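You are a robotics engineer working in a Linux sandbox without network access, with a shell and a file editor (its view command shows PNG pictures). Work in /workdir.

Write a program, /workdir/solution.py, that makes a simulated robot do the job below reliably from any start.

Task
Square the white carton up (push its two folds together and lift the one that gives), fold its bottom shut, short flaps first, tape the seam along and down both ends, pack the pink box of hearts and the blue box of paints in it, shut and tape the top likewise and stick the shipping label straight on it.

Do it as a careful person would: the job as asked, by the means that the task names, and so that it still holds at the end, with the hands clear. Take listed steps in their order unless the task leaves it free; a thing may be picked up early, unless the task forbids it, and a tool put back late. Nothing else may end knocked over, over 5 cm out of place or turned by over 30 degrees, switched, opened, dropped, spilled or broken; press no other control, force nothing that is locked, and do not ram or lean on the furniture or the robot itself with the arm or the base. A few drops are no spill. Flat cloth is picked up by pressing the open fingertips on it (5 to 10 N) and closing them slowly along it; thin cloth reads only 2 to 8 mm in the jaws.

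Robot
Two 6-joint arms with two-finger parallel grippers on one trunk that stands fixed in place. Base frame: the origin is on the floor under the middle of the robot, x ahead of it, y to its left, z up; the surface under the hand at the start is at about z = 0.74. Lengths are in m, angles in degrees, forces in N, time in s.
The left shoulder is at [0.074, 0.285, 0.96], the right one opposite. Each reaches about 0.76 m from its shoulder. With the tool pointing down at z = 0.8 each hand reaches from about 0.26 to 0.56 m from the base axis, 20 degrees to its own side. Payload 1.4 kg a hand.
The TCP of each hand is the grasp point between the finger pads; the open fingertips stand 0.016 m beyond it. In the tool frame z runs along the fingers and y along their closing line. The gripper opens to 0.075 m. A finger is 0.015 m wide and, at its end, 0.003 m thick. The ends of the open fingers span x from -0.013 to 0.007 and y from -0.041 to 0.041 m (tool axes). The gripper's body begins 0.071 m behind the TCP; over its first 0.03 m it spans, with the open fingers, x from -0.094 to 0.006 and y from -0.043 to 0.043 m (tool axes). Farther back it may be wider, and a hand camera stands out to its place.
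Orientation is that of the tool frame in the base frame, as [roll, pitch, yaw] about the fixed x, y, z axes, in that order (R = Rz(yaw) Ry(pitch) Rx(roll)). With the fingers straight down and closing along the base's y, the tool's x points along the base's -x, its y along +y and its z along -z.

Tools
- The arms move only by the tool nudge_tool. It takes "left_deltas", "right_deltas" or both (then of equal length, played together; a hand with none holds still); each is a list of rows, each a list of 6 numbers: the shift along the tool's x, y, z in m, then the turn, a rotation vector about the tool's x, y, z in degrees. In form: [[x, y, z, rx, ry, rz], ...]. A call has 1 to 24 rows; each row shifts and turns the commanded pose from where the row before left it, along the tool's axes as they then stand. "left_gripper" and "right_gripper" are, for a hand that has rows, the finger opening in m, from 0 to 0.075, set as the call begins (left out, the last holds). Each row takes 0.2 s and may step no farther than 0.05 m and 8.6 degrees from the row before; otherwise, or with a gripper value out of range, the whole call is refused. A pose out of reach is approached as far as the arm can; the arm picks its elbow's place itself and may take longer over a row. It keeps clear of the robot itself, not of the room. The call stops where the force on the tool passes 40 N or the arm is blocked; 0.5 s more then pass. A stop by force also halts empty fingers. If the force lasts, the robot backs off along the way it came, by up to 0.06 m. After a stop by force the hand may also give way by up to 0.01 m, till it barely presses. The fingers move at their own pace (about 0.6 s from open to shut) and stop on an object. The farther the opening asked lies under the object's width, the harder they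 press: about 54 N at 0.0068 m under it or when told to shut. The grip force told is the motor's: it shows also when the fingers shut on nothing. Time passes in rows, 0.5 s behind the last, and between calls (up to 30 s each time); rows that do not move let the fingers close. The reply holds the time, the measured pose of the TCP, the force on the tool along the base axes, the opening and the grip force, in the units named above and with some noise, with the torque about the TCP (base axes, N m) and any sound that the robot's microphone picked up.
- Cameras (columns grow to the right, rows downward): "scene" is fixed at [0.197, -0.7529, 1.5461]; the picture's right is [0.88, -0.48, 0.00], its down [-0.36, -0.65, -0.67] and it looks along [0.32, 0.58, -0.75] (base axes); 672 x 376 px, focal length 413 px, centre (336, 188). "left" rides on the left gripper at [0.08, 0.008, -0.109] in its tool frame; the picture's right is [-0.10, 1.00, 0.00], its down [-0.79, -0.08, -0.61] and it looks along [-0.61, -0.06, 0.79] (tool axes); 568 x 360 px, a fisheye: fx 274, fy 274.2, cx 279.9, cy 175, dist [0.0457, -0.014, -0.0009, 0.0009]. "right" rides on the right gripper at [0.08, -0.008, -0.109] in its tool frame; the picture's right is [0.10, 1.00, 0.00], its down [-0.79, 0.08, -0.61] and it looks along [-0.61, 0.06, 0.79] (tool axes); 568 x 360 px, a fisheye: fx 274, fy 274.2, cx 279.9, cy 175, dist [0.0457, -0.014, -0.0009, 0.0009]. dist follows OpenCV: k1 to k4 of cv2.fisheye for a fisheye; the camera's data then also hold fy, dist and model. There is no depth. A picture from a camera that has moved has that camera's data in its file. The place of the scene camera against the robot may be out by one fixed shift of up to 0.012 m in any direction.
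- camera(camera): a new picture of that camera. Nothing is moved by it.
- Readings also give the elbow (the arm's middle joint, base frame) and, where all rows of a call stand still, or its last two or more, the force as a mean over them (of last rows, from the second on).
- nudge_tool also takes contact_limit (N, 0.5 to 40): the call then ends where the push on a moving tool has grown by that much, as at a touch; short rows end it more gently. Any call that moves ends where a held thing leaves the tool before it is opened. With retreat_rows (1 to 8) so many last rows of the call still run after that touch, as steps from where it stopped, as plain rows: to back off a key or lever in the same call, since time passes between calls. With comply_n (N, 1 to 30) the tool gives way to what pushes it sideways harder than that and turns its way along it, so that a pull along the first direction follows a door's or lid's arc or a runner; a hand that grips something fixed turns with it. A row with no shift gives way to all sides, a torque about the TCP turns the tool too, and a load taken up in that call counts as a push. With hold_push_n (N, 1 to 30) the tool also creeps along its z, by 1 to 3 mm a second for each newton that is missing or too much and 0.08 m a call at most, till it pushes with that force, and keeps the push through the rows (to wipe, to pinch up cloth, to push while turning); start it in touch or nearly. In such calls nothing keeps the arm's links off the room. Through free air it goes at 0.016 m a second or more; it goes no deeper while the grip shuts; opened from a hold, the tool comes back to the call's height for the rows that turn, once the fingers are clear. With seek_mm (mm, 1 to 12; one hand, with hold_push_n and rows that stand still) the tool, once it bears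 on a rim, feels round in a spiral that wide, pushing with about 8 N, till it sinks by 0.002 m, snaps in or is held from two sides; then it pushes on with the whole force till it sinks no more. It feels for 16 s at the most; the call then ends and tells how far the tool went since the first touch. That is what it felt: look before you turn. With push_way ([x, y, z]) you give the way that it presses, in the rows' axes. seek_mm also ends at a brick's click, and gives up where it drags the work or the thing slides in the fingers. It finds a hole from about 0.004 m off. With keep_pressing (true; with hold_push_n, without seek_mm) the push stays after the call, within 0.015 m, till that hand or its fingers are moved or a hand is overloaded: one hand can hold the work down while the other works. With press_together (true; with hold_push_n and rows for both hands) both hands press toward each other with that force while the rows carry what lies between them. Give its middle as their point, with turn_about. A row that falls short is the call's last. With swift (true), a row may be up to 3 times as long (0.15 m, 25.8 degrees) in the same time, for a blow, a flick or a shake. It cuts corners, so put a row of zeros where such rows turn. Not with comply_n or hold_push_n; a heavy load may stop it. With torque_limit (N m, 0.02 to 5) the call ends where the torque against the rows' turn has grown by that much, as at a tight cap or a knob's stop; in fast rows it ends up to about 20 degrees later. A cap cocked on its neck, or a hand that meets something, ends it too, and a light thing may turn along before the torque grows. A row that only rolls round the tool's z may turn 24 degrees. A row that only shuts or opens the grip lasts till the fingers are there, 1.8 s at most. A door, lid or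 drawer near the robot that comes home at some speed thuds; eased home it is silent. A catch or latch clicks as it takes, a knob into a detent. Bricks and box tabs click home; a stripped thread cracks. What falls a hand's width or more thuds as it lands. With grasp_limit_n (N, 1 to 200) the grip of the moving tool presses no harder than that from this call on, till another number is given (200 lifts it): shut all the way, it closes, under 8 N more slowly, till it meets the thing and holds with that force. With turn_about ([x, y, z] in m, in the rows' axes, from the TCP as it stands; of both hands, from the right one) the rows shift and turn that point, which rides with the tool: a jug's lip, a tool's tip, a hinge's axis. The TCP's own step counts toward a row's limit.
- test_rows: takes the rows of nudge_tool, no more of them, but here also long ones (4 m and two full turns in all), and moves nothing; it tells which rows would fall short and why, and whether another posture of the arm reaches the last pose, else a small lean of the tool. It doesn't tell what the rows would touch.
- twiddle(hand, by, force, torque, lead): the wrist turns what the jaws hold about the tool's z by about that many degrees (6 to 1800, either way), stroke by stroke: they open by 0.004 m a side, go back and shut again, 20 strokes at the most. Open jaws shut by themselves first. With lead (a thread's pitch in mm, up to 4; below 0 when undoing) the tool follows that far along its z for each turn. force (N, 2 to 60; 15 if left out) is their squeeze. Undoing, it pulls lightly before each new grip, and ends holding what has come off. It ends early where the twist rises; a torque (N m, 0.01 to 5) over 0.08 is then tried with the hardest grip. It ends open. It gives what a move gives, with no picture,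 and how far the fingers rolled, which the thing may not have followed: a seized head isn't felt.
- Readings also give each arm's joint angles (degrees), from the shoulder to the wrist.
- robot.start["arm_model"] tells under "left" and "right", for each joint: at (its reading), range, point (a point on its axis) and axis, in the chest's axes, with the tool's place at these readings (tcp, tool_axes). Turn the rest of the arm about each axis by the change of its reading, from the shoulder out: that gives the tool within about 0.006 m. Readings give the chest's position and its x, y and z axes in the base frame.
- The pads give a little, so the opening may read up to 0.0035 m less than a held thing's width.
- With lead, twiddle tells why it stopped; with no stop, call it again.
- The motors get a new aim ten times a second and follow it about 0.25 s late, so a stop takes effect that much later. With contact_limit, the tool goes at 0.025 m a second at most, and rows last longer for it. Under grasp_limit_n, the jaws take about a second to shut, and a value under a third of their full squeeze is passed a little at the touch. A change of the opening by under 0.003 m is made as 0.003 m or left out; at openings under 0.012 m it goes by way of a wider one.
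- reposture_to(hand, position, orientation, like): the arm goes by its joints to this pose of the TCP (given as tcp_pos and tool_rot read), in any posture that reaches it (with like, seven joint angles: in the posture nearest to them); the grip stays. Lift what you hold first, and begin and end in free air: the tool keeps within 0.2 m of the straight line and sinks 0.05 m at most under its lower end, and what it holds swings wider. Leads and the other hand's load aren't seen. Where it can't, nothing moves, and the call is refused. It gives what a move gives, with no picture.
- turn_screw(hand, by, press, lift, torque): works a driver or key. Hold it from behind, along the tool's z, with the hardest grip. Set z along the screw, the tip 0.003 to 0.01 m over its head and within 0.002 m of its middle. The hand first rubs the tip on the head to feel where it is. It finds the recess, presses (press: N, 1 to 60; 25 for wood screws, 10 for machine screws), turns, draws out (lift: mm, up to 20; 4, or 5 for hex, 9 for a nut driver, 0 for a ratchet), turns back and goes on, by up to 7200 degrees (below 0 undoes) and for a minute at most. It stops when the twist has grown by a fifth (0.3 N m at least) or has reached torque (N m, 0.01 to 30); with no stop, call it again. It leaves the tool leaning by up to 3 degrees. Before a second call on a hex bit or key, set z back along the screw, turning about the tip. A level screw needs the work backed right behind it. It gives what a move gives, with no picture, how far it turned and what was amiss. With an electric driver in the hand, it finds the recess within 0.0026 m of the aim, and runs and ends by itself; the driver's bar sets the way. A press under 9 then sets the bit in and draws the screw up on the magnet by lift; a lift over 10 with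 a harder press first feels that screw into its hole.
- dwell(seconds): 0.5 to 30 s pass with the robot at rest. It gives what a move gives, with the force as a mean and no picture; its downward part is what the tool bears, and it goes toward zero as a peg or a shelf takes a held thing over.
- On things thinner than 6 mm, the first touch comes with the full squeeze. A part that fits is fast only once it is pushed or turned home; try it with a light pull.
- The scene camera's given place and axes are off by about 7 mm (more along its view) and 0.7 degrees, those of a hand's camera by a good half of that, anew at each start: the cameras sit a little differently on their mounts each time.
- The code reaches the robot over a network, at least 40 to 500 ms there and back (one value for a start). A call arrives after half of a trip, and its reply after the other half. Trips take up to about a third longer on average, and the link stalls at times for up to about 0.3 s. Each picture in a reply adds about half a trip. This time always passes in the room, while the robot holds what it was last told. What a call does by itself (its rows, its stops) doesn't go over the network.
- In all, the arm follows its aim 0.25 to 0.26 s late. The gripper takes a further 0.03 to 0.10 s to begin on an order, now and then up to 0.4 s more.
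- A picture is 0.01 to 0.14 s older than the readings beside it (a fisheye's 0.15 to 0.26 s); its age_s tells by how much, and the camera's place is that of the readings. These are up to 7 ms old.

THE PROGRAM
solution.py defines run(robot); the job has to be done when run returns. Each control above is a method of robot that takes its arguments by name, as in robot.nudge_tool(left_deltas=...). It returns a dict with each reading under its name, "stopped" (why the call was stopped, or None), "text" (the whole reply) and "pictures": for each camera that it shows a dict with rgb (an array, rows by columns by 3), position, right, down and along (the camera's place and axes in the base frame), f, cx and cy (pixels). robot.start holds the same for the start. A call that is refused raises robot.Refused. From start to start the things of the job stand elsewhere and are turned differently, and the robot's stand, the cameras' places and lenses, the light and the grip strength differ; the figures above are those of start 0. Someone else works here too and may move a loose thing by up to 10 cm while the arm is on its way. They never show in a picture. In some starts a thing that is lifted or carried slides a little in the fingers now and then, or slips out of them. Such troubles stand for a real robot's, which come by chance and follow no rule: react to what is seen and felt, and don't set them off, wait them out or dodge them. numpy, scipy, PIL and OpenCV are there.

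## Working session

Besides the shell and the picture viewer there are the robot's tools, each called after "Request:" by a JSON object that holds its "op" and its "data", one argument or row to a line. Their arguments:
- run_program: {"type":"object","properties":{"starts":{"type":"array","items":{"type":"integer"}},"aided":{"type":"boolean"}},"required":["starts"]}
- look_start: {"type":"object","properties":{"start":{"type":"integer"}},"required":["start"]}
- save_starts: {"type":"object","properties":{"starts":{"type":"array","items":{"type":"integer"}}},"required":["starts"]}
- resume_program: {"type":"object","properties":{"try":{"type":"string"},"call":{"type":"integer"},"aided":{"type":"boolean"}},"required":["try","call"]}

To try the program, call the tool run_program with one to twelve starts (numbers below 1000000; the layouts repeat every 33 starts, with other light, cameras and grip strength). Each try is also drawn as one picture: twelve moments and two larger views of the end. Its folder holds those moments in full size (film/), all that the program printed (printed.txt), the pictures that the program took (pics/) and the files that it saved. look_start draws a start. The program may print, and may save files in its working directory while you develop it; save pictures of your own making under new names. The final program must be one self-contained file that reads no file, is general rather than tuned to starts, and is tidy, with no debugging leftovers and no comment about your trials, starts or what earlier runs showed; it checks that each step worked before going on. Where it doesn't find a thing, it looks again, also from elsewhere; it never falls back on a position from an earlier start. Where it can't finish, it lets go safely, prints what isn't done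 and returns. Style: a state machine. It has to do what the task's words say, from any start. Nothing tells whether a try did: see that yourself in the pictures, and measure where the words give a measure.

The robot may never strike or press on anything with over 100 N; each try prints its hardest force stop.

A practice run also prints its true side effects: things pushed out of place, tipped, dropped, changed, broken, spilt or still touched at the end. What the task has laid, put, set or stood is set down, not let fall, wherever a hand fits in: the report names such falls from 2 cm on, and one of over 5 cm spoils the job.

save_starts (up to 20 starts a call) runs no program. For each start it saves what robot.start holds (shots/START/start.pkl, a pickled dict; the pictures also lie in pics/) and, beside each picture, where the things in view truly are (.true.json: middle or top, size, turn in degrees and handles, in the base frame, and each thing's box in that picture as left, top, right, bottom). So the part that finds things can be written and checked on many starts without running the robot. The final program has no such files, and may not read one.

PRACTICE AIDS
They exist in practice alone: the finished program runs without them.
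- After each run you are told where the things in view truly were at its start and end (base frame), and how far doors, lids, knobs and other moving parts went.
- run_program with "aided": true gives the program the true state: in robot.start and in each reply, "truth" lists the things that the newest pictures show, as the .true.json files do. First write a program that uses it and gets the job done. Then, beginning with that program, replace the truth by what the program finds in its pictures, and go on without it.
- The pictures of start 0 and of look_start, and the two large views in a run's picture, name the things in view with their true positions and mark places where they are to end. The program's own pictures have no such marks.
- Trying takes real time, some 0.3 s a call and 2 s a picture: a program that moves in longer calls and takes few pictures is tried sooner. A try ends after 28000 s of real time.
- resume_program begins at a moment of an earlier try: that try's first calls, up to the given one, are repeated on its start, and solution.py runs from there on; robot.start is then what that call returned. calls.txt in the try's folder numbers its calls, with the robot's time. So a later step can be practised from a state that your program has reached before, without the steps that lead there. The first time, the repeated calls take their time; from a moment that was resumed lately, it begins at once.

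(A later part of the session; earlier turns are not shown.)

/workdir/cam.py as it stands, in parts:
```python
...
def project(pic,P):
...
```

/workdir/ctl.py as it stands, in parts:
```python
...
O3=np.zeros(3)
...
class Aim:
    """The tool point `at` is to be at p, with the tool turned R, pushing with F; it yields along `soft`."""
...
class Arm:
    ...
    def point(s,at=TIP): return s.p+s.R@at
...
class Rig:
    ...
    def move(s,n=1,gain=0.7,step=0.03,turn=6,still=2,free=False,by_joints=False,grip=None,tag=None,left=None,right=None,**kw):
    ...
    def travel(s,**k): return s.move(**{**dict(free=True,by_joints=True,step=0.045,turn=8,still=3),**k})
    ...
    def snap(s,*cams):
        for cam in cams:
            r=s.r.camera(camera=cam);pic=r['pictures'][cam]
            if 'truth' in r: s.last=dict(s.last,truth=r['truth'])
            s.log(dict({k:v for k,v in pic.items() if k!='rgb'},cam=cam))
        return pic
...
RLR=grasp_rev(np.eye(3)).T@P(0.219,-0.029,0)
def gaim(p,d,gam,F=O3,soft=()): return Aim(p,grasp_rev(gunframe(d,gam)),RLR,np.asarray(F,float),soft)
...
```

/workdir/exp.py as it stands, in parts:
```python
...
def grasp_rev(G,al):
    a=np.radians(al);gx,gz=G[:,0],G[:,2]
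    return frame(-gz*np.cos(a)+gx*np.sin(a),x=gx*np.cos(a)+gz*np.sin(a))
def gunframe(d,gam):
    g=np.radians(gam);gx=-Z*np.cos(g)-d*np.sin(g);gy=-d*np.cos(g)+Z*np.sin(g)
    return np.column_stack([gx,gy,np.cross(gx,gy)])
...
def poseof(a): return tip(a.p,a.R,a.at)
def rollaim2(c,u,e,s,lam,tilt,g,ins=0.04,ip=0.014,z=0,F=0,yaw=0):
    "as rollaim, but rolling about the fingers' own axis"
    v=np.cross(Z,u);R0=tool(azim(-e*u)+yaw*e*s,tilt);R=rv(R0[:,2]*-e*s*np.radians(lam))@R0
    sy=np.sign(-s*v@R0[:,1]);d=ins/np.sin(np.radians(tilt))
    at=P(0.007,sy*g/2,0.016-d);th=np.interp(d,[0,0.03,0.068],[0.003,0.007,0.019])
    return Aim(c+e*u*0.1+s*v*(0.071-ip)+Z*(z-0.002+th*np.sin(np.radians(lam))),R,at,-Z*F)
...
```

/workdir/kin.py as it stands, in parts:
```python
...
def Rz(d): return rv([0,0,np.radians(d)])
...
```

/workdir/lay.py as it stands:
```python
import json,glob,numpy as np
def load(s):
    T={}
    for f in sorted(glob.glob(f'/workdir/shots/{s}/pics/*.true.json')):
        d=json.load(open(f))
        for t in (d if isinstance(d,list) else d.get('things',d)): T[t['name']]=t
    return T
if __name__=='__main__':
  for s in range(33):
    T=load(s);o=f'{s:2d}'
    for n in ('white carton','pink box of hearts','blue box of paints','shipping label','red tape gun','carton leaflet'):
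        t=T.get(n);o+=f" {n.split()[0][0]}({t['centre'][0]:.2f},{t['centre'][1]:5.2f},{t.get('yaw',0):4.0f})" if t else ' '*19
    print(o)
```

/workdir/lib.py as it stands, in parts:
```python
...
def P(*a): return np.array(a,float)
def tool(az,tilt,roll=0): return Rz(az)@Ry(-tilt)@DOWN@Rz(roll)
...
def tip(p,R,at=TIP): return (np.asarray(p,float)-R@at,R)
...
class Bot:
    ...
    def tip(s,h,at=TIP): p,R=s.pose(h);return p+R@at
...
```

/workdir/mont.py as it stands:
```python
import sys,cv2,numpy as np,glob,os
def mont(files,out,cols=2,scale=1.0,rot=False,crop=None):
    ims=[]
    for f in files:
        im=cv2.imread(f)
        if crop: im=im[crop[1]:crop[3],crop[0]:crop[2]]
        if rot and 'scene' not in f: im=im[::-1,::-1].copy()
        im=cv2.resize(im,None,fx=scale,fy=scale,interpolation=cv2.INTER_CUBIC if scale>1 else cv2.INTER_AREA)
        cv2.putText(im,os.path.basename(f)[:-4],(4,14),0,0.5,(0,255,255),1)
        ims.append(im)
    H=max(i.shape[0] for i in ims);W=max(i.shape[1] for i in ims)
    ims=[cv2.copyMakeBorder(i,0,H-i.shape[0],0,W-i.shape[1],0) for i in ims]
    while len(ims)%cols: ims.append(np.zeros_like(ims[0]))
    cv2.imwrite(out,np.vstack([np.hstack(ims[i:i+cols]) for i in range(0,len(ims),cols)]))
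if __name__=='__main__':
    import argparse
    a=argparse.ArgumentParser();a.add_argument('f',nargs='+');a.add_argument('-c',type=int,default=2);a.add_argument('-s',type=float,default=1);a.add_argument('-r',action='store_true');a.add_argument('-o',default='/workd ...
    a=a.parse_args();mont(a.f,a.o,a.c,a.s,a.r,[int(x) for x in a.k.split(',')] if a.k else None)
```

View /workdir/v/m.png

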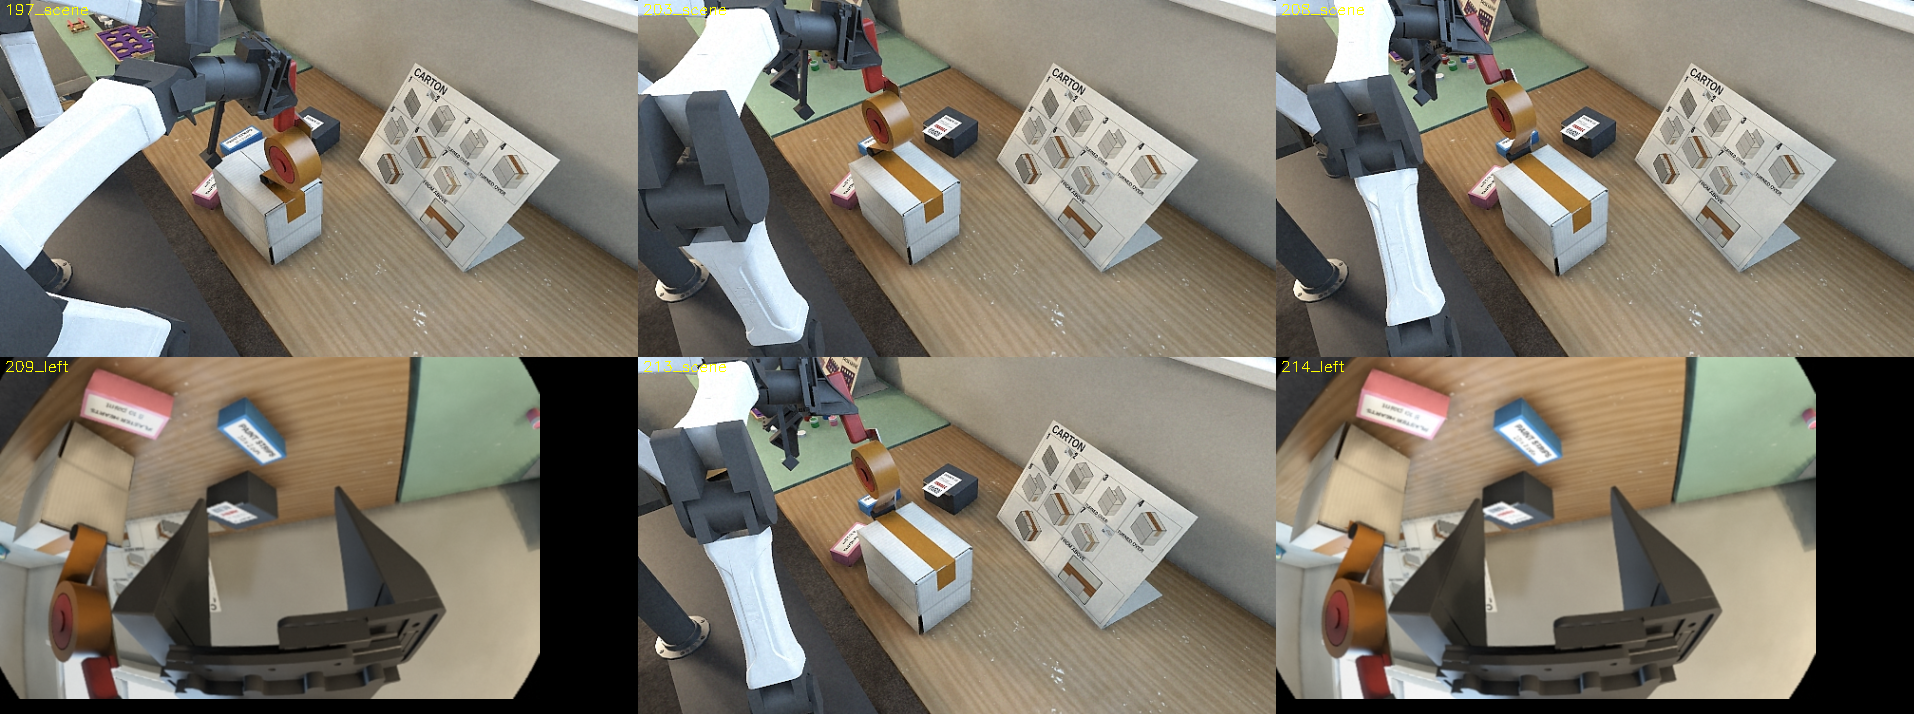

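```bash
cd /workdir
cat > solution.py <<'E'
import sys; sys.path.insert(0,'/workdir')
from ctl import *
def run(robot):
    b=Rig(robot,('044_start18',156));r=b.right;l=b.left
    c=P(0.394,-0.058,0.914);u=Rz(-87)[:,0];v=np.cross(Z,u);d=-u
    A=lambda a,z,g,F=O3,soft=(): gaim(c+u*a+Z*z,d,g,F,soft)
    b.travel(left=Aim(P(0.36,0.22,0.86),tool(-80,45)),tag='look')
    b.move(right=A(-0.085,0.018,15,d*1-Z*7),gain=0.3,tag='pitch')
    for a in np.arange(-0.095,-0.15,-0.008):
        b.move(right=A(a,0.018,15,d*1.5-Z*7),gain=0,tag=round(a,3))
        if r.point(RLR)[2]-c[2]<0.006: break
    b.snap('scene','left')
    a=(r.point(RLR)-c)@u;r.bias[:]=0
    for z in (-0.015,-0.03,-0.05): b.move(right=A(a,z,15,-Z*2-d*0.7),gain=0.2,tag=z)
    b.snap('scene','left')
E
python3 dry.py
```

```text
#162 -0.119 r e[-3 0 -3] 1d F[0 0 -5] BW=92 Bb=90 Fb=90 Lb=90 Rb=90 |[0.322, -0.06, 0.861] y-87 t90
#163 -0.127 r e[-3 5 -4] 0d F[0 0 -5] BW=92 Bb=90 Fb=90 Lb=90 Rb=90 |[0.322, -0.06, 0.861] y-87 t90
#164 -0.135 r e[-3 0 -4] 1d F[0 0 -5] BW=92 Bb=90 Fb=90 Lb=90 Rb=90 |[0.322, -0.06, 0.861] y-87 t90

  File "solution.py", line 10, in run
    b.move(right=A(a,0.018,15,d*1.5-Z*7),gain=0,tag=round(a,3))
    ~~~~~~^^^^^^^^^^^^^^^^^^^^^^^^^^^^^^^^^^^^^^^^^^^^^^^^^^^^^
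  File "/workdir/ctl.py", line 104, in move
    Q={h:[ik(h,*s.arms[h].cmd)[0]]+s.arms[h].commands(paths[h]) for h in ways};poses={h:[] for h in ways}
                                   ~~~~~~~~~~~~~~~~~~^^^^^^^^^^
  File "/workdir/ctl.py", line 50, in commands
    if margin<0: raise RuntimeError(f'!! reach {s.name} {margin:.1f} {q.round()} {a.p.round(3)}')
                 ^^^^^^^^^^^^^^^^^^^^^^^^^^^^^^^^^^^^^^^^^^^^^^^^^^^^^^^^^^^^^^^^^^^^^^^^^^^^^^^^
RuntimeError: !! reach right -2.3 [ 67.  50.  14.  72. 152.  25.] [0.387 0.085 0.932]
```

```bash
cd /workdir && sed -i 's/-0.095,-0.15,-0.008/-0.095,-0.136,-0.008/' solution.py && python3 dry.py
```

```text
dry ok
```

Request:
{"op": "resume_program", "data": {
  "try": "044_start18",
  "call": 156,
  "aided": true
}}

```text
start 18: the program ran to its end; ended at 298 s after 13 calls; force stops 0; side effects: ro gun is still touched; picture: runs/045_start18/film.png
truly, at the start (base frame, m): white carton middle [0.378, -0.111, 0.742], turned -94.0 degrees; pink box of hearts middle [0.339, 0.121, 0.76], turned 117.0 degrees; white carton inside top [0.334, -0.108, 0.813], turned -94.0 degrees; blue box of paints middle [0.488, 0.243, 0.757], turned -82.0 degrees; shipping label middle [0.629, 0.124, 0.815], turned -79.0 degrees; white carton front bottom flap middle [0.292, -0.105, 0.742], turned to 0.0 degrees (shut 90.0, open 0.0); white carton left bottom flap middle [0.298, -0.076, 0.748], turned to 0.0 degrees (shut 90.0, open 0.0); white carton back bottom flap middle [0.283, -0.245, 0.751], turned to 0.0 degrees (shut 90.0, open 0.0); white carton left wall middle [0.38, -0.081, 0.748], turned to 2.0 degrees (shut 90.0, open 0.0); white carton back wall middle [0.37, -0.25, 0.751], turned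 to 178.0 degrees (shut 90.0, open 0.0); white carton right bottom flap middle [0.285, -0.275, 0.744], turned to -0.0 degrees (shut 90.0, open 0.0); white carton right wall middle [0.368, -0.281, 0.744], turned to 2.0 degrees (shut 90.0, open 0.0); white carton left top flap middle [0.463, -0.086, 0.748], turned to 0.0 degrees (shut 90.0, open 0.0); white carton front top flap middle [0.465, -0.116, 0.742], turned to 0.0 degrees (shut 90.0, open 0.0); white carton back top flap middle [0.456, -0.256, 0.751], turned to 0.0 degrees (shut 90.0, open 0.0); red tape gun middle [0.455, -0.464, 0.769], turned 21.0 degrees
truly, at the end (base frame, m): white carton middle [0.323, -0.1, 0.861], turned -84.0 degrees; pink box of hearts middle [0.339, 0.122, 0.76], turned 117.0 degrees; white carton inside top [0.394, -0.093, 0.906], turned -84.0 degrees; blue box of paints middle [0.488, 0.243, 0.757], turned -82.0 degrees; shipping label middle [0.63, 0.124, 0.815], turned -79.0 degrees; red tape gun middle [0.385, 0.054, 0.993], turned -88.0 degrees; white carton left wall middle [0.385, 0.007, 0.861], turned to 88.2 degrees (shut 90.0, open 0.0); white carton front bottom flap middle [0.358, -0.096, 0.912], turned to 90.3 degrees (shut 90.0, open 0.0); white carton back bottom flap middle [0.431, -0.093, 0.912], turned to 90.1 degrees (shut 90.0, open 0.0); white carton left top flap middle [0.385, 0.006, 0.779], turned to 1.0 degrees (shut 90.0, open 0.0); white carton back wall middle [0.466, -0.09, 0.861], turned to 91.8 degrees (shut 90.0, open 0.0); white carton right bottom flap middle [0.402, -0.161, 0.908], turned to 90.0 degrees (shut 90.0, open 0.0); label feeder middle [0.662, 0.13, 0.777], turned -79.0 degrees; white carton front top flap middle [0.323, -0.1, 0.775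], turned to 1.2 degrees (shut 90.0, open 0.0); white carton back top flap middle [0.466, -0.09, 0.775], turned to 0.6 degrees (shut 90.0, open 0.0); white carton right wall middle [0.404, -0.196, 0.861], turned to 88.2 degrees (shut 90.0, open 0.0)
truly, parts that move: white carton front bottom flap turns from 90 (shut) to 0 (open) degrees: 0 at the start, 0 to 90.3 on the way, 90.3 at the end; white carton left bottom flap turns from 90 (shut) to 0 (open) degrees: 0 at the start, 0 to 90 on the way, 90 at the end; white carton back bottom flap turns from 90 (shut) to 0 (open) degrees: 0 at the start, 0 to 90.3 on the way, 90.1 at the end; white carton left wall turns from 90 (shut) to 0 (open) degrees: 2 at the start, 2 to 88.2 on the way, 88.2 at the end; white carton back wall turns from 90 (shut) to 0 (open) degrees: 178 at the start, 91.8 to 178 on the way, 91.8 at the end; white carton right bottom flap turns from 90 (shut) to 0 (open) degrees: -0 at the start, -0 to 90 on the way, 90 at the end; white carton right wall turns from 90 (shut) to 0 (open) degrees: 2 at the start, 2 to 88.2 on the way, 88.2 at the end; white carton left top flap turns from 90 (shut) to 0 (open) degrees: 0 at the start, 0 to 1.1 on the way, 1 at the end
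#157 look l e[-1 0 0] 1d F[0 1 2] BW=92 Bb=90 Fb=90 Lb=90 Rb=90 |[0.322, -0.06, 0.861] y-87 t90
#158 pitch r e[-1 5 2] 1d F[0 -1 -4] BW=92 Bb=90 Fb=90 Lb=90 Rb=90 |[0.322, -0.06, 0.861] y-87 t90
#159 -0.095 r e[-1 -4 2] 1d F[0 0 -4] BW=92 Bb=90 Fb=90 Lb=90 Rb=90 |[0.322, -0.06, 0.861] y-87 t90
#160 -0.103 r e[0 -6 2] 1d F[0 0 -5] BW=92 Bb=90 Fb=90 Lb=90 Rb=90 |[0.322, -0.06, 0.861] y-87 t90
#161 -0.111 r e[0 -2 2] 0d F[0 0 -4] BW=92 Bb=90 Fb=90 Lb=90 Rb=90 |[0.322, -0.051, 0.868] y-87 t90
#162 -0.119 r e[-11 1 -22] 3d F[-1 0 0] BW=92 Bb=90 Fb=90 Lb=90 Rb=90 |[0.322, -0.06, 0.861] y-86 t90
   >> ['heard: snap']
#165 -0.015 r e[-6 -5 -16] 3d F[-1 0 1] BW=92 Bb=90 Fb=90 Rb=90 |[0.322, -0.079, 0.861] y-85 t90
#166 -0.03 r e[-7 -4 -14] 3d F[0 0 2] BW=92 Bb=90 Fb=90 Rb=90 |[0.322, -0.084, 0.861] y-85 t90
#167 -0.05 r e[-4 -3 -10] 2d F[-1 0 2] BW=92 Bb=90 Fb=90 Rb=90 |[0.323, -0.1, 0.861] y-84 t90
```

```bash
cd /workdir && ./lp 4 -c 2 -s 1.3
```

```text
(no output)
```

View /workdir/v/m.png

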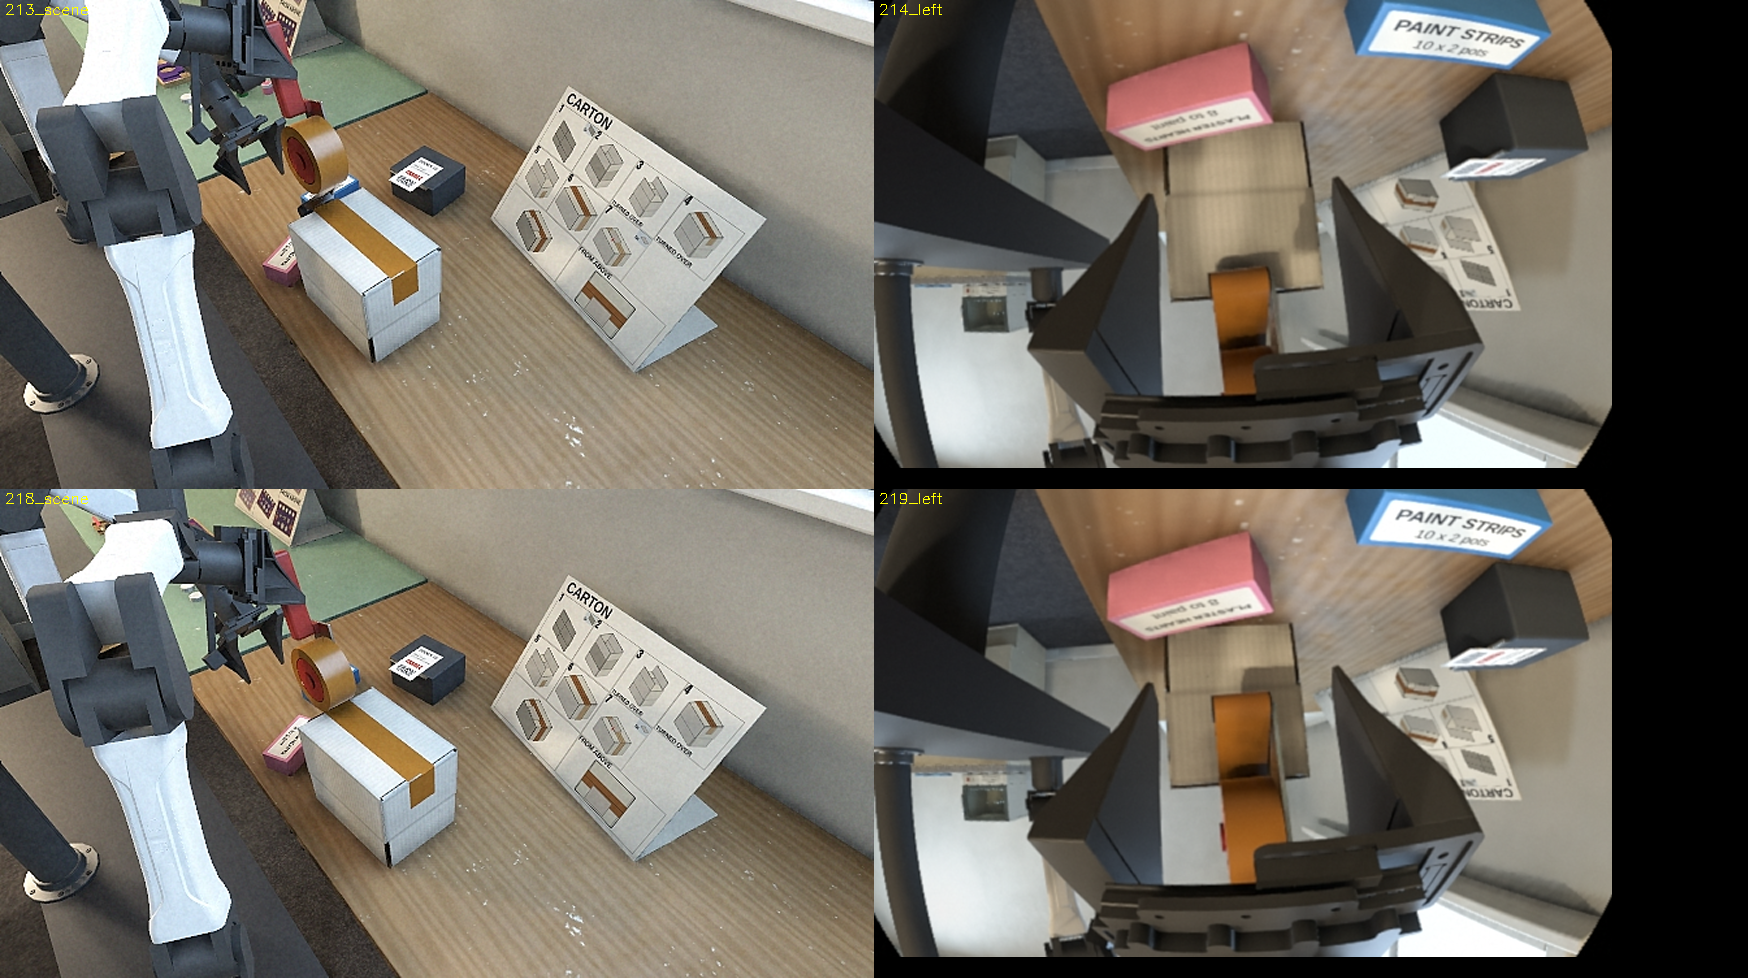

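```bash
cd /workdir && cat > t1.py <<'E'
import pickle,cv2,numpy as np
from cam import *
from kin import *
from lay import load
ims=[]
best=[]
for s in range(33):
    st=pickle.load(open(f'shots/{s}/start.pkl','rb'));T=load(s);g=T.get('red tape gun')
    if not g: continue
    for cam in ('right','scene'):
        pic=st['pictures'][cam];c=np.array(g['centre'])+Rz(g['yaw'])@[0.08,0,0];uv=project(pic,c);d=c-pic['position']
        H,W=pic['rgb'].shape[:2]
        if 60<uv[0]<W-60 and 40<uv[1]<(H-40 if cam=='scene' else 190): best.append((np.degrees(np.arccos(-d[2]/np.linalg.norm(d))),s,cam))
best.sort();print(best[:8])
for _,s,cam in best[:4]:
    st=pickle.load(open(f'shots/{s}/start.pkl','rb'));g=load(s)['red tape gun'];pic=st['pictures'][cam]
    res=0.0004
    X,Y=np.meshgrid(np.arange(-0.17,0.19,res),np.arange(0.09,-0.09,-res))
    Pn=np.stack([X,Y,np.zeros_like(X)+0.02],-1)@Rz(g['yaw']).T+g['centre']
    uv=project(pic,Pn).astype(np.float32);im=cv2.remap(pic['rgb'],uv[...,0],uv[...,1],cv2.INTER_CUBIC)[...,::-1].copy()
    for x in np.arange(-0.16,0.19,0.02):
        for y in np.arange(-0.08,0.09,0.02): cv2.circle(im,(int((x+0.17)/res),int((0.09-y)/res)),3 if abs(x)<1e-6 or abs(y)<1e-6 else 1,(0,255,0),-1)
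    ims.append(im)
print(g)
cv2.imwrite('v/m.png',np.vstack([np.hstack(ims[:2]),np.hstack(ims[2:])]))
E
python3 t1.py
```

```text
[(np.float64(31.407360356550967), 10, 'scene'), (np.float64(32.54271771443057), 18, 'scene'), (np.float64(38.91007935890488), 16, 'scene'), (np.float64(39.1298348157715), 7, 'scene'), (np.float64(39.433413429019794), 1, 'scene'), (np.float64(39.69982760988938), 4, 'scene'), (np.float64(42.11142822689552), 25, 'scene'), (np.float64(46.925737010449005), 1, 'right')]
{'name': 'red tape gun', 'centre': [0.453, -0.576, 0.769], 'size': [0.307, 0.125, 0.058], 'yaw': 31.0, 'tilt': 0, 'foot_top_z': [0.74, 0.798], 'handles': [[0.382, -0.639, 0.769]], 'box': [403, 289, 484, 376]}
```

View /workdir/v/m.png

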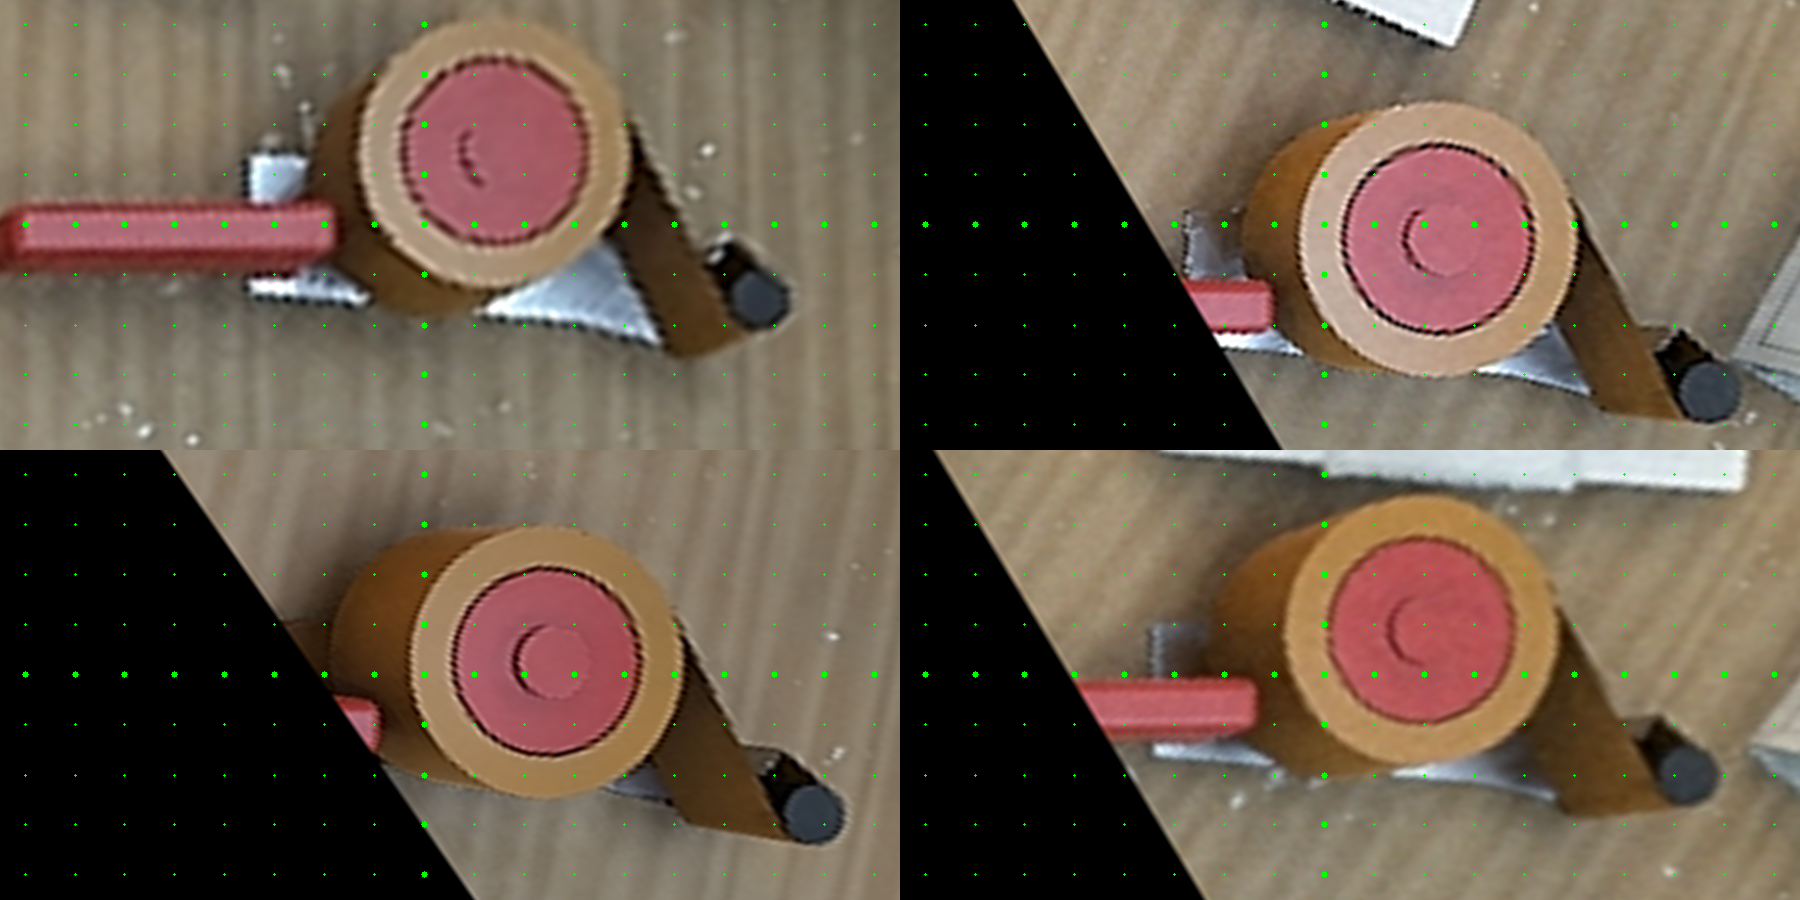

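```bash
cd /workdir
cat reach.py | head -50; python3 mont.py runs/045_start18/film/*.png -c 4 -s 0.6
```

```text
from exp import *
def M(h,poses): return min(ik(h,*p)[1] for p in poses)
def steps(c,phi):
    u=Rz(phi)[:,0];v=np.cross(Z,u);o={}
    R=tool(phi+90,30);o['S1']=M('right',[tip(c+u*0.1+Z*z,R) for z in (0.0,0.09)])
    R=rv(-v*np.radians(22))@tool(phi+90,20);o['S2']=M('left',[tip(c-u*a+Z*z,R) for a,z in ((0.1,0.1),(0.02,-0.03))])
    R=tool(phi+180,25);o['L1']=M('right',[tip(c+u*0.063-v*0.072+Z*z,R) for z in (-0.012,0.09)])
    R=rv(u*np.radians(25))@tool(phi,38);o['L2']=M('left',[tip(c-u*0.06+v*a+Z*z,R) for a,z in ((0.06,0.11),(-0.01,-0.02))])
    R=tool(phi,45);o['H']=M('left',[tip(c-u*0.03+Z*z,R) for z in (0,0.07)])
    G=lambda p,g:(lambda R:(p-R@RLR,R))(grasp_rev(gunframe(-u,g),20))
    o['T1']=M('right',[G(c+u*0.115+Z*z,-15) for z in (-0.05,0.015)])
    o['T2']=M('right',[G(c+u*a+Z*0.015,g) for a,g in ((0.1,0),(-0.1,25))])
    o['T3']=M('right',[G(c-u*0.115+Z*z,g) for z,g in ((0.0,25),(-0.05,25))])
    o['T4']=M('right',[G(c-u*0.125+Z*z,g) for z,g in ((-0.06,-10),)])
    return o
if __name__=='__main__':
  for z in (0.916,0.846):
    for phi in (-45,-60,-75,-90):
        best=[]
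        for x in np.arange(0.32,0.56,0.02):
            for y in np.arange(-0.2,0.15,0.025):
                o=steps(P(x,y,z),phi);best.append((min(o.values()),x,y,o))
        best.sort(key=lambda a:-a[0])
        for m,x,y,o in best[:3]: print(z,phi,f'{x:.2f} {y:.3f}',' '.join(f'{k}={a:.0f}' for k,a in o.items()))
```

View /workdir/runs/045_start18/film.png

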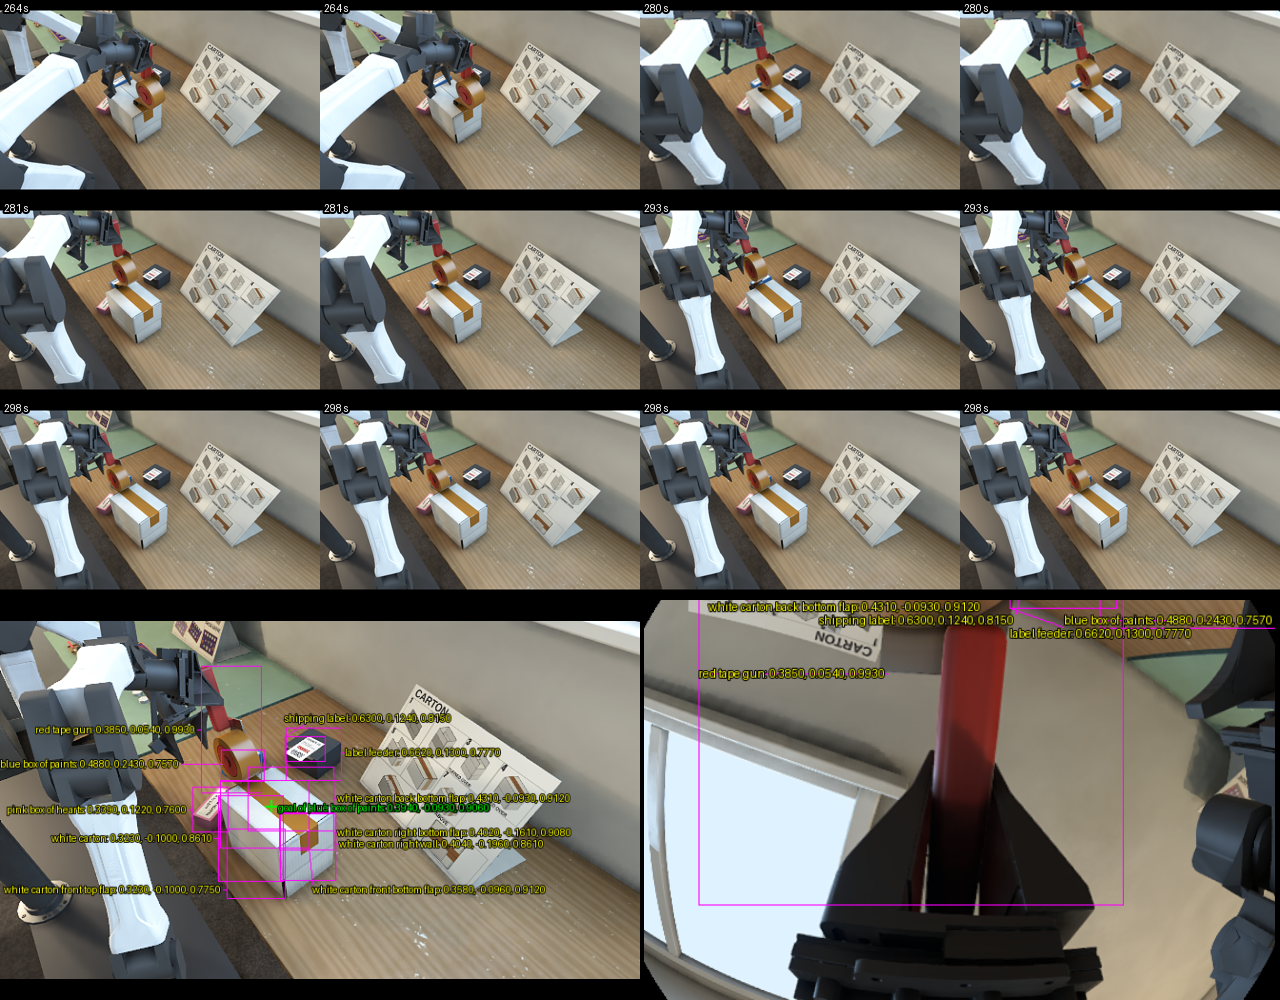

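```bash
cd /workdir && for r in 032 038 039 040; do echo "== $r"; tail -n +3 runs/${r}_start18/solution.py; done
```

```text
== 032
def run(robot):
    b=Bot(robot,('031_start18',49))
    fr=lambda: cframe(b) if not DRY else (P(0.398,-0.02,0.916),Rz(-50)[:,0],Rz(40)[:,0])
    c,u,v=fr();phi=azim(u)
    RL=rv(-v*np.radians(22))@tool(phi+90,20)
    padpush(b,'left',c-u*0.102-Z*0.004,u,RL,118,tag='near')
    c,u,v=fr();h=c-u*0.102-Z*0.004
    b.go(left=[tip(h-u*0.04+Z*0.05,RL),tip(h-u*0.03-Z*0.012,RL)],grip={'left':0.0})
    b.fix(left=tip(h-u*0.005-Z*0.015,RL),n=1,tag='stop')
    b.grip(right=0.06)
    c,u,v=fr()
    padpush(b,'right',c+u*0.102-Z*0.004,-u,tool(phi+90,28),118,tag='far',approach=False)
    b.snap('scene','right')
    c,u,v=fr();phi=azim(u)
    b.go(left=tip(h-u*0.04+Z*0.1,RL),right=tip(c-v*0.1+Z*0.11,tool(phi+90,35)))
    R=tool(phi,32)
    pinchflap(b,'left',c+v*0.072-u*0.02+Z*0.035,R)
    c,u,v=fr()
    RR=rv(u*np.radians(25))@tool(phi,20)
    padpush(b,'right',c-v*0.072+u*0.02,v,RR,97,F=8,Fh=3.5,tag='front')
    c,u,v=fr();h=c-v*0.072
    b.go(right=[tip(h-v*0.04+Z*0.06,RR),tip(h-v*0.03-Z*0.012,RR)],grip={'right':0.0})
    b.fix(right=tip(h-v*0.005-Z*0.015,RR),n=1,tag='stop')
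    b.grip(left=0.06)
    c,u,v=fr()
    padpush(b,'left',c+v*0.072,-v,R,97,F=8,Fh=3.5,tag='back',approach=False)
    b.snap('scene','right','left')
== 038
def run(robot):
    b=Bot(robot,('034_start18',72))
    st=[P(0.40,-0.055,0.916),-90]
    fr=lambda: cframe(b) if not DRY else (st[0],Rz(st[1])[:,0],Rz(st[1]+90)[:,0])
    c2=st[0];v2=P(1,0,0)
    p=b.tip('left');b.grip(left=0.02);b.go(left=tip(p+Z*0.005,tool(-42,48)));b.grip(left=0.0)
    b.go(left=tip(c2+v2*0.072+Z*0.025,tool(-93,48)),step=0.02,turn=4,tag='turned')
    b.grip(left=0.04);b.go(left=tip(c2+v2*0.072+Z*0.1,tool(-90,60)));b.go(left=tip(c2+P(0,0.2,0.1),tool(-80,55)),tag='off')
    c,u,v=fr()
    if u[1]>0: u=-u;v=-v
    H={'left':(-1,-1),'right':(1,1)};T=65
    A=lambda lam,g,**k: {h:rollaim(c,u,*H[h],lam,T,g,**k) for h in H}
    out=lambda a,d: Aim(a.p-a.R[:,2]*d,a.R,a.at)
    pre=A(0,0.05,ip=0.025,z=0.045)
    b.go(**{h:jway(b,h,poseof(out(pre[h],0.08))) for h in H},grip={h:0.05 for h in H})
    servo(b,2,**{h:out(pre[h],0.07) for h in H},tag='pre')
    servo(b,1,**A(0,0.05,ip=0.025,z=0.045,ins=0.035),tag='in')
    servo(b,2,**A(0,0.05,ip=0.025,F=5),tag='down',gain=0.5)
    b.snap('left','right')
    servo(b,1,**A(0,0.024,F=6),grip={h:0.024 for h in H},tag='close',gain=0.5)
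    for lam in (15,30,45,58,68):
        servo(b,1,**A(lam,0.024,F=6),tag=lam,gain=0.5)
    b.snap('left','right','scene')
    servo(b,1,**A(50,0.04,F=3),grip={h:0.04 for h in H},tag='back',gain=0.5)
    servo(b,1,**{h:out(a,0.08) for h,a in A(50,0.04,z=0.005).items()},tag='out',reset=H)
== 039
def run(robot):
    b=Bot(robot,('038_start18',79))
    st=[P(0.397,-0.053,0.916),-90]
    fr=lambda: cframe(b) if not DRY else (st[0],Rz(st[1])[:,0],Rz(st[1]+90)[:,0])
    c,u,v=fr()
    if u[1]>0: u=-u;v=-v
    H={'left':(-1,1),'right':(1,-1)};T=68
    def A(lam,g,soft=False,ins=0.035,**k):
        o={h:rollaim2(c,u,*H[h],lam,T,g,ins=ins,yaw=-lam*0.15*(h=='left'),**k) for h in H}
        for a in o.values(): a.soft=[Z] if soft else []
        return o
    out=lambda a,d: Aim(a.p-a.R[:,2]*d,a.R,a.at)
    pre=A(0,0.05,ip=0.025,z=0.045)
    b.go(**{h:jway(b,h,poseof(out(pre[h],0.08))) for h in H},grip={h:0.05 for h in H})
    servo(b,2,**{h:out(pre[h],0.07) for h in H},tag='pre')
    servo(b,1,**A(0,0.05,ip=0.025,z=0.045))
    servo(b,1,**A(0,0.05,ip=0.025,F=4),gain=0.5)
    servo(b,2,**A(0,0.05,True,ip=0.025,F=8),tag='down',gain=0.5)
    servo(b,1,**A(0,0.022,True,F=8),grip={h:0.022 for h in H},tag='close',gain=0.5)
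    for lam in (20,40,55,70,82):
        servo(b,1,**A(lam,0.022,True,F=8),tag=lam,gain=0.5)
    b.snap('left','right')
    servo(b,1,**A(65,0.036,True,F=4),grip={h:0.036 for h in H},tag='back',gain=0.5)
    servo(b,1,**{h:out(a,0.07) for h,a in A(65,0.036,z=0.005).items()},tag='out',reset=H)
    c,u,v=fr()
    if u[1]>0: u=-u;v=-v
    R=tool(azim(u),45);p=c-u*0.02
    b.go(right=jway(b,'right',tip(P(0.36,-0.32,1.0),tool(10,30))),left=jway(b,'left',tip(p-u*0.13+Z*0.085,R)))
    b.go(left=tip(p+Z*0.08,R),grip={'left':0.075})
    servo(b,2,left=Aim(p+Z*0.07,R),tag='over',reset=H)
    for z,F in ((0.04,4),(0.025,8),(0.012,11),(0.003,14)): servo(b,1,left=Aim(p+Z*z,R,F=-Z*F),gain=0.5,tag=z)
    b.snap('left','scene')
== 040
def run(robot):
    b=Bot(robot,('039_start18',92))
    c,u,v=P(0.397,-0.053,0.914),P(0,-1,0),P(1,0,0)
    H={'left':(-1,1),'right':(1,-1)};T=68
    def A(lam,g,soft=False,ins=0.035,**k):
        o={h:rollaim2(c,u,*H[h],lam,T,g,ins=ins,yaw=-lam*0.15*(h=='left'),**k) for h in H}
        for a in o.values(): a.soft=[Z] if soft else []
        return o
    out=lambda a,d: Aim(a.p-a.R[:,2]*d,a.R,a.at)
    hold=A(82,0.022,True,F=8)['right']
    servo(b,1,left=A(45,0.03,True,F=5)['left'],right=hold,grip={'left':0.03},gain=0.5,reset=['left'],tag='unroll')
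    servo(b,1,left=A(10,0.05,ip=0.03,z=0.005)['left'],right=hold,grip={'left':0.05},gain=0.5,tag='unroll')
    R=tool(-90,60)
    servo(b,1,left=Aim(c-u*0.06+v*0.04+Z*0.058,R),right=hold,grip={'left':0.075},tag='up',reset=['left'])
    if not DRY: c2,u2,v2=cframe(b)
    else: c2,u2,v2=c,u,v
    if u2[1]>0: u2=-u2;v2=-v2
    R=tool(azim(u2),55);p=c2-u2*0.03
    servo(b,2,left=Aim(p+Z*0.056,R),right=hold,tag='over')
    for z,F in ((0.04,2),(0.028,4)): servo(b,1,left=Aim(p+Z*z,R,F=-Z*F),right=hold,tag=z)
    b.snap('left')
    L=Aim(p+Z*0.028,R,F=-Z*5)
    servo(b,1,left=L,right=A(82,0.034,True,F=2)['right'],grip={'right':0.034},tag='ropen',reset=['right'])
    servo(b,1,left=L,right=out(A(82,0.034,z=0.003)['right'],0.06),tag='rout',reset=['right'])
    for z,F in ((0.016,8),(0.006,11),(0.002,14)): servo(b,1,left=Aim(p+Z*z,R,F=-Z*F),grip={'left':0.06},tag=z)
    servo(b,2,left=Aim(p,R,F=-Z*15,soft=[Z]),tag='hold')
    b.go(right=jway(b,'right',tip(P(0.36,-0.32,1.0),tool(10,30))))
    b.snap('left','scene')
```

```bash
cd /workdir && cat > reach.py <<'E'
from exp import *
def M(h,poses): return min(ik(h,*p)[1] for p in poses)
def closing(c,phi):
    u=Rz(phi)[:,0];v=np.cross(Z,u);o={}
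    R=tool(phi+90,30);o['S1']=M('right',[tip(c+u*0.1+Z*z,R) for z in (0.0,0.09)])
    R=rv(-v*np.radians(22))@tool(phi+90,20);o['S2']=M('left',[tip(c-u*a+Z*z,R) for a,z in ((0.1,0.1),(0.02,-0.03))])
    for h,e,s in (('left',-1,1),('right',1,-1)):
        o['L'+h[0]]=M(h,[poseof(rollaim2(c,u,e,s,l,68,0.022,ins=i,z=z,yaw=-l*0.15*(h=='left'))) for l,i,z in ((0,-0.03,0.07),(0,0.035,0),(82,0.035,0),(82,-0.02,0.02))])
    R=tool(phi,55);o['H']=M('left',[tip(c-u*a+Z*z,R) for a,z in ((0.03,0),(0.03,0.06),(0.065,0))])
    return o
def taping(c,phi,al,L):
    u=Rz(phi)[:,0];o={};at=grasp_rev(np.eye(3),al).T@P(L,-0.029,0)
    G=lambda p,g:(lambda R:(p-R@at,R))(grasp_rev(gunframe(-u,g),al))
    o['T1']=M('right',[G(c+u*0.125+Z*z,-15) for z in (-0.055,0.02)])
    o['T2']=M('right',[G(c+u*a+Z*0.015,g) for a,g in ((0.1,-15),(0,0),(-0.1,55))])
    ps=[G(c-u*0.125+Z*z,g) for z,g in ((0.0,60),(-0.06,60),(-0.06,30))]
    o['T3']=M('right',ps)
    o['wx']=min((p-R@[0.044,0,0.1663])[0] for p,R in ps)*100-5
    return o
if __name__=='__main__':
  for al,L in ((20,0.219),(20,0.19),(0,0.195),(35,0.19)):
    print('al',al,L)
    for phi in (-60,-70,-80,-90):
        best=[]
        for x in np.arange(0.34,0.54,0.02):
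            for y in np.arange(-0.25,0.05,0.025):
                o={}
                for z in (0.914,0.844):
                    for k,m in {**closing(P(x,y,z),phi),**taping(P(x,y,z),phi,al,L)}.items(): o[k]=min(m,o.get(k,99))
                best.append((min(o.values()),x,y,o))
        best.sort(key=lambda a:-a[0])
        for m,x,y,o in best[:2]: print(phi,f'{x:.2f} {y:.3f}',' '.join(f'{k}={a:.0f}' for k,a in o.items()))
E
python3 reach.py
```

```text
al 20 0.219
-60 0.34 0.025 S1=36 S2=30 Ll=-7 Lr=-27 H=16 T1=38 T2=-7 T3=-19 wx=-2
-60 0.36 0.025 S1=35 S2=32 Ll=-3 Lr=-31 H=20 T1=42 T2=-4 T3=-15 wx=-0
-70 0.38 -0.025 S1=36 S2=35 Ll=11 Lr=-25 H=34 T1=36 T2=-9 T3=-22 wx=7
-70 0.34 -0.050 S1=36 S2=33 Ll=6 Lr=-26 H=29 T1=29 T2=-5 T3=-20 wx=3
-80 0.38 -0.100 S1=36 S2=34 Ll=20 Lr=-26 H=50 T1=29 T2=-6 T3=-21 wx=12
-80 0.36 -0.100 S1=36 S2=34 Ll=21 Lr=-26 H=46 T1=26 T2=-9 T3=-26 wx=10
-90 0.42 -0.150 S1=36 S2=18 Ll=13 Lr=-24 H=35 T1=30 T2=-9 T3=-24 wx=23
-90 0.44 -0.150 S1=36 S2=12 Ll=12 Lr=-24 H=27 T1=33 T2=-9 T3=-23 wx=25
al 20 0.19
-60 0.34 0.025 S1=36 S2=30 Ll=-7 Lr=-27 H=16 T1=33 T2=8 T3=-4 wx=-1
-60 0.36 0.025 S1=35 S2=32 Ll=-3 Lr=-31 H=20 T1=37 T2=10 T3=-1 wx=1
-70 0.38 -0.000 S1=35 S2=35 Ll=10 Lr=-20 H=32 T1=31 T2=-6 T3=-19 wx=7
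-70 0.34 -0.025 S1=36 S2=33 Ll=3 Lr=-21 H=26 T1=23 T2=-0 T3=-15 wx=3
-80 0.38 -0.075 S1=36 S2=35 Ll=17 Lr=-21 H=47 T1=23 T2=-2 T3=-17 wx=13
-80 0.40 -0.075 S1=36 S2=34 Ll=16 Lr=-22 H=50 T1=26 T2=-0 T3=-14 wx=15
-90 0.46 -0.125 S1=35 S2=11 Ll=8 Lr=-19 H=25 T1=30 T2=-7 T3=-20 wx=27
-90 0.44 -0.125 S1=36 S2=18 Ll=9 Lr=-19 H=33 T1=27 T2=-6 T3=-20 wx=25
al 0 0.195
-60 0.34 0.025 S1=36 S2=30 Ll=-7 Lr=-27 H=16 T1=17 T2=25 T3=25 wx=-1
-60 0.36 0.025 S1=35 S2=32 Ll=-3 Lr=-31 H=20 T1=18 T2=29 T3=28 wx=1
-70 0.34 0.025 S1=35 S2=33 Ll=1 Lr=-9 H=22 T1=9 T2=19 T3=17 wx=3
-70 0.36 0.025 S1=34 S2=34 Ll=5 Lr=-11 H=26 T1=13 T2=22 T3=16 wx=5
-80 0.36 -0.000 S1=34 S2=35 Ll=6 Lr=3 H=36 T1=4 T2=16 T3=6 wx=9
-80 0.38 -0.000 S1=34 S2=35 Ll=5 Lr=2 H=41 T1=8 T2=18 T3=4 wx=11
-90 0.40 -0.050 S1=33 S2=33 Ll=-0 Lr=6 H=40 T1=3 T2=15 T3=4 wx=18
-90 0.38 -0.050 S1=33 S2=34 Ll=1 Lr=5 H=41 T1=-1 T2=13 T3=6 wx=16
al 35 0.19
-60 0.34 -0.025 S1=37 S2=30 Ll=-2 Lr=-34 H=21 T1=48 T2=-19 T3=-35 wx=-0
-60 0.34 -0.050 S1=37 S2=30 Ll=2 Lr=-37 H=25 T1=45 T2=-12 T3=-24 wx=-0
-70 0.34 -0.100 S1=36 S2=32 Ll=13 Lr=-34 H=36 T1=42 T2=-25 T3=-31 wx=5
-70 0.36 -0.100 S1=37 S2=33 Ll=16 Lr=-35 H=40 T1=45 T2=-18 T3=-27 wx=7
-80 0.38 -0.150 S1=36 S2=31 Ll=24 Lr=-33 H=58 T1=44 T2=-22 T3=-30 wx=15
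-80 0.36 -0.150 S1=36 S2=32 Ll=25 Lr=-35 H=54 T1=40 T2=-28 T3=-34 wx=13
-90 0.40 -0.200 S1=36 S2=11 Ll=18 Lr=-32 H=29 T1=42 T2=-23 T3=-34 wx=24
-90 0.38 -0.200 S1=36 S2=16 Ll=19 Lr=-34 H=35 T1=40 T2=-29 T3=-34 wx=22
```

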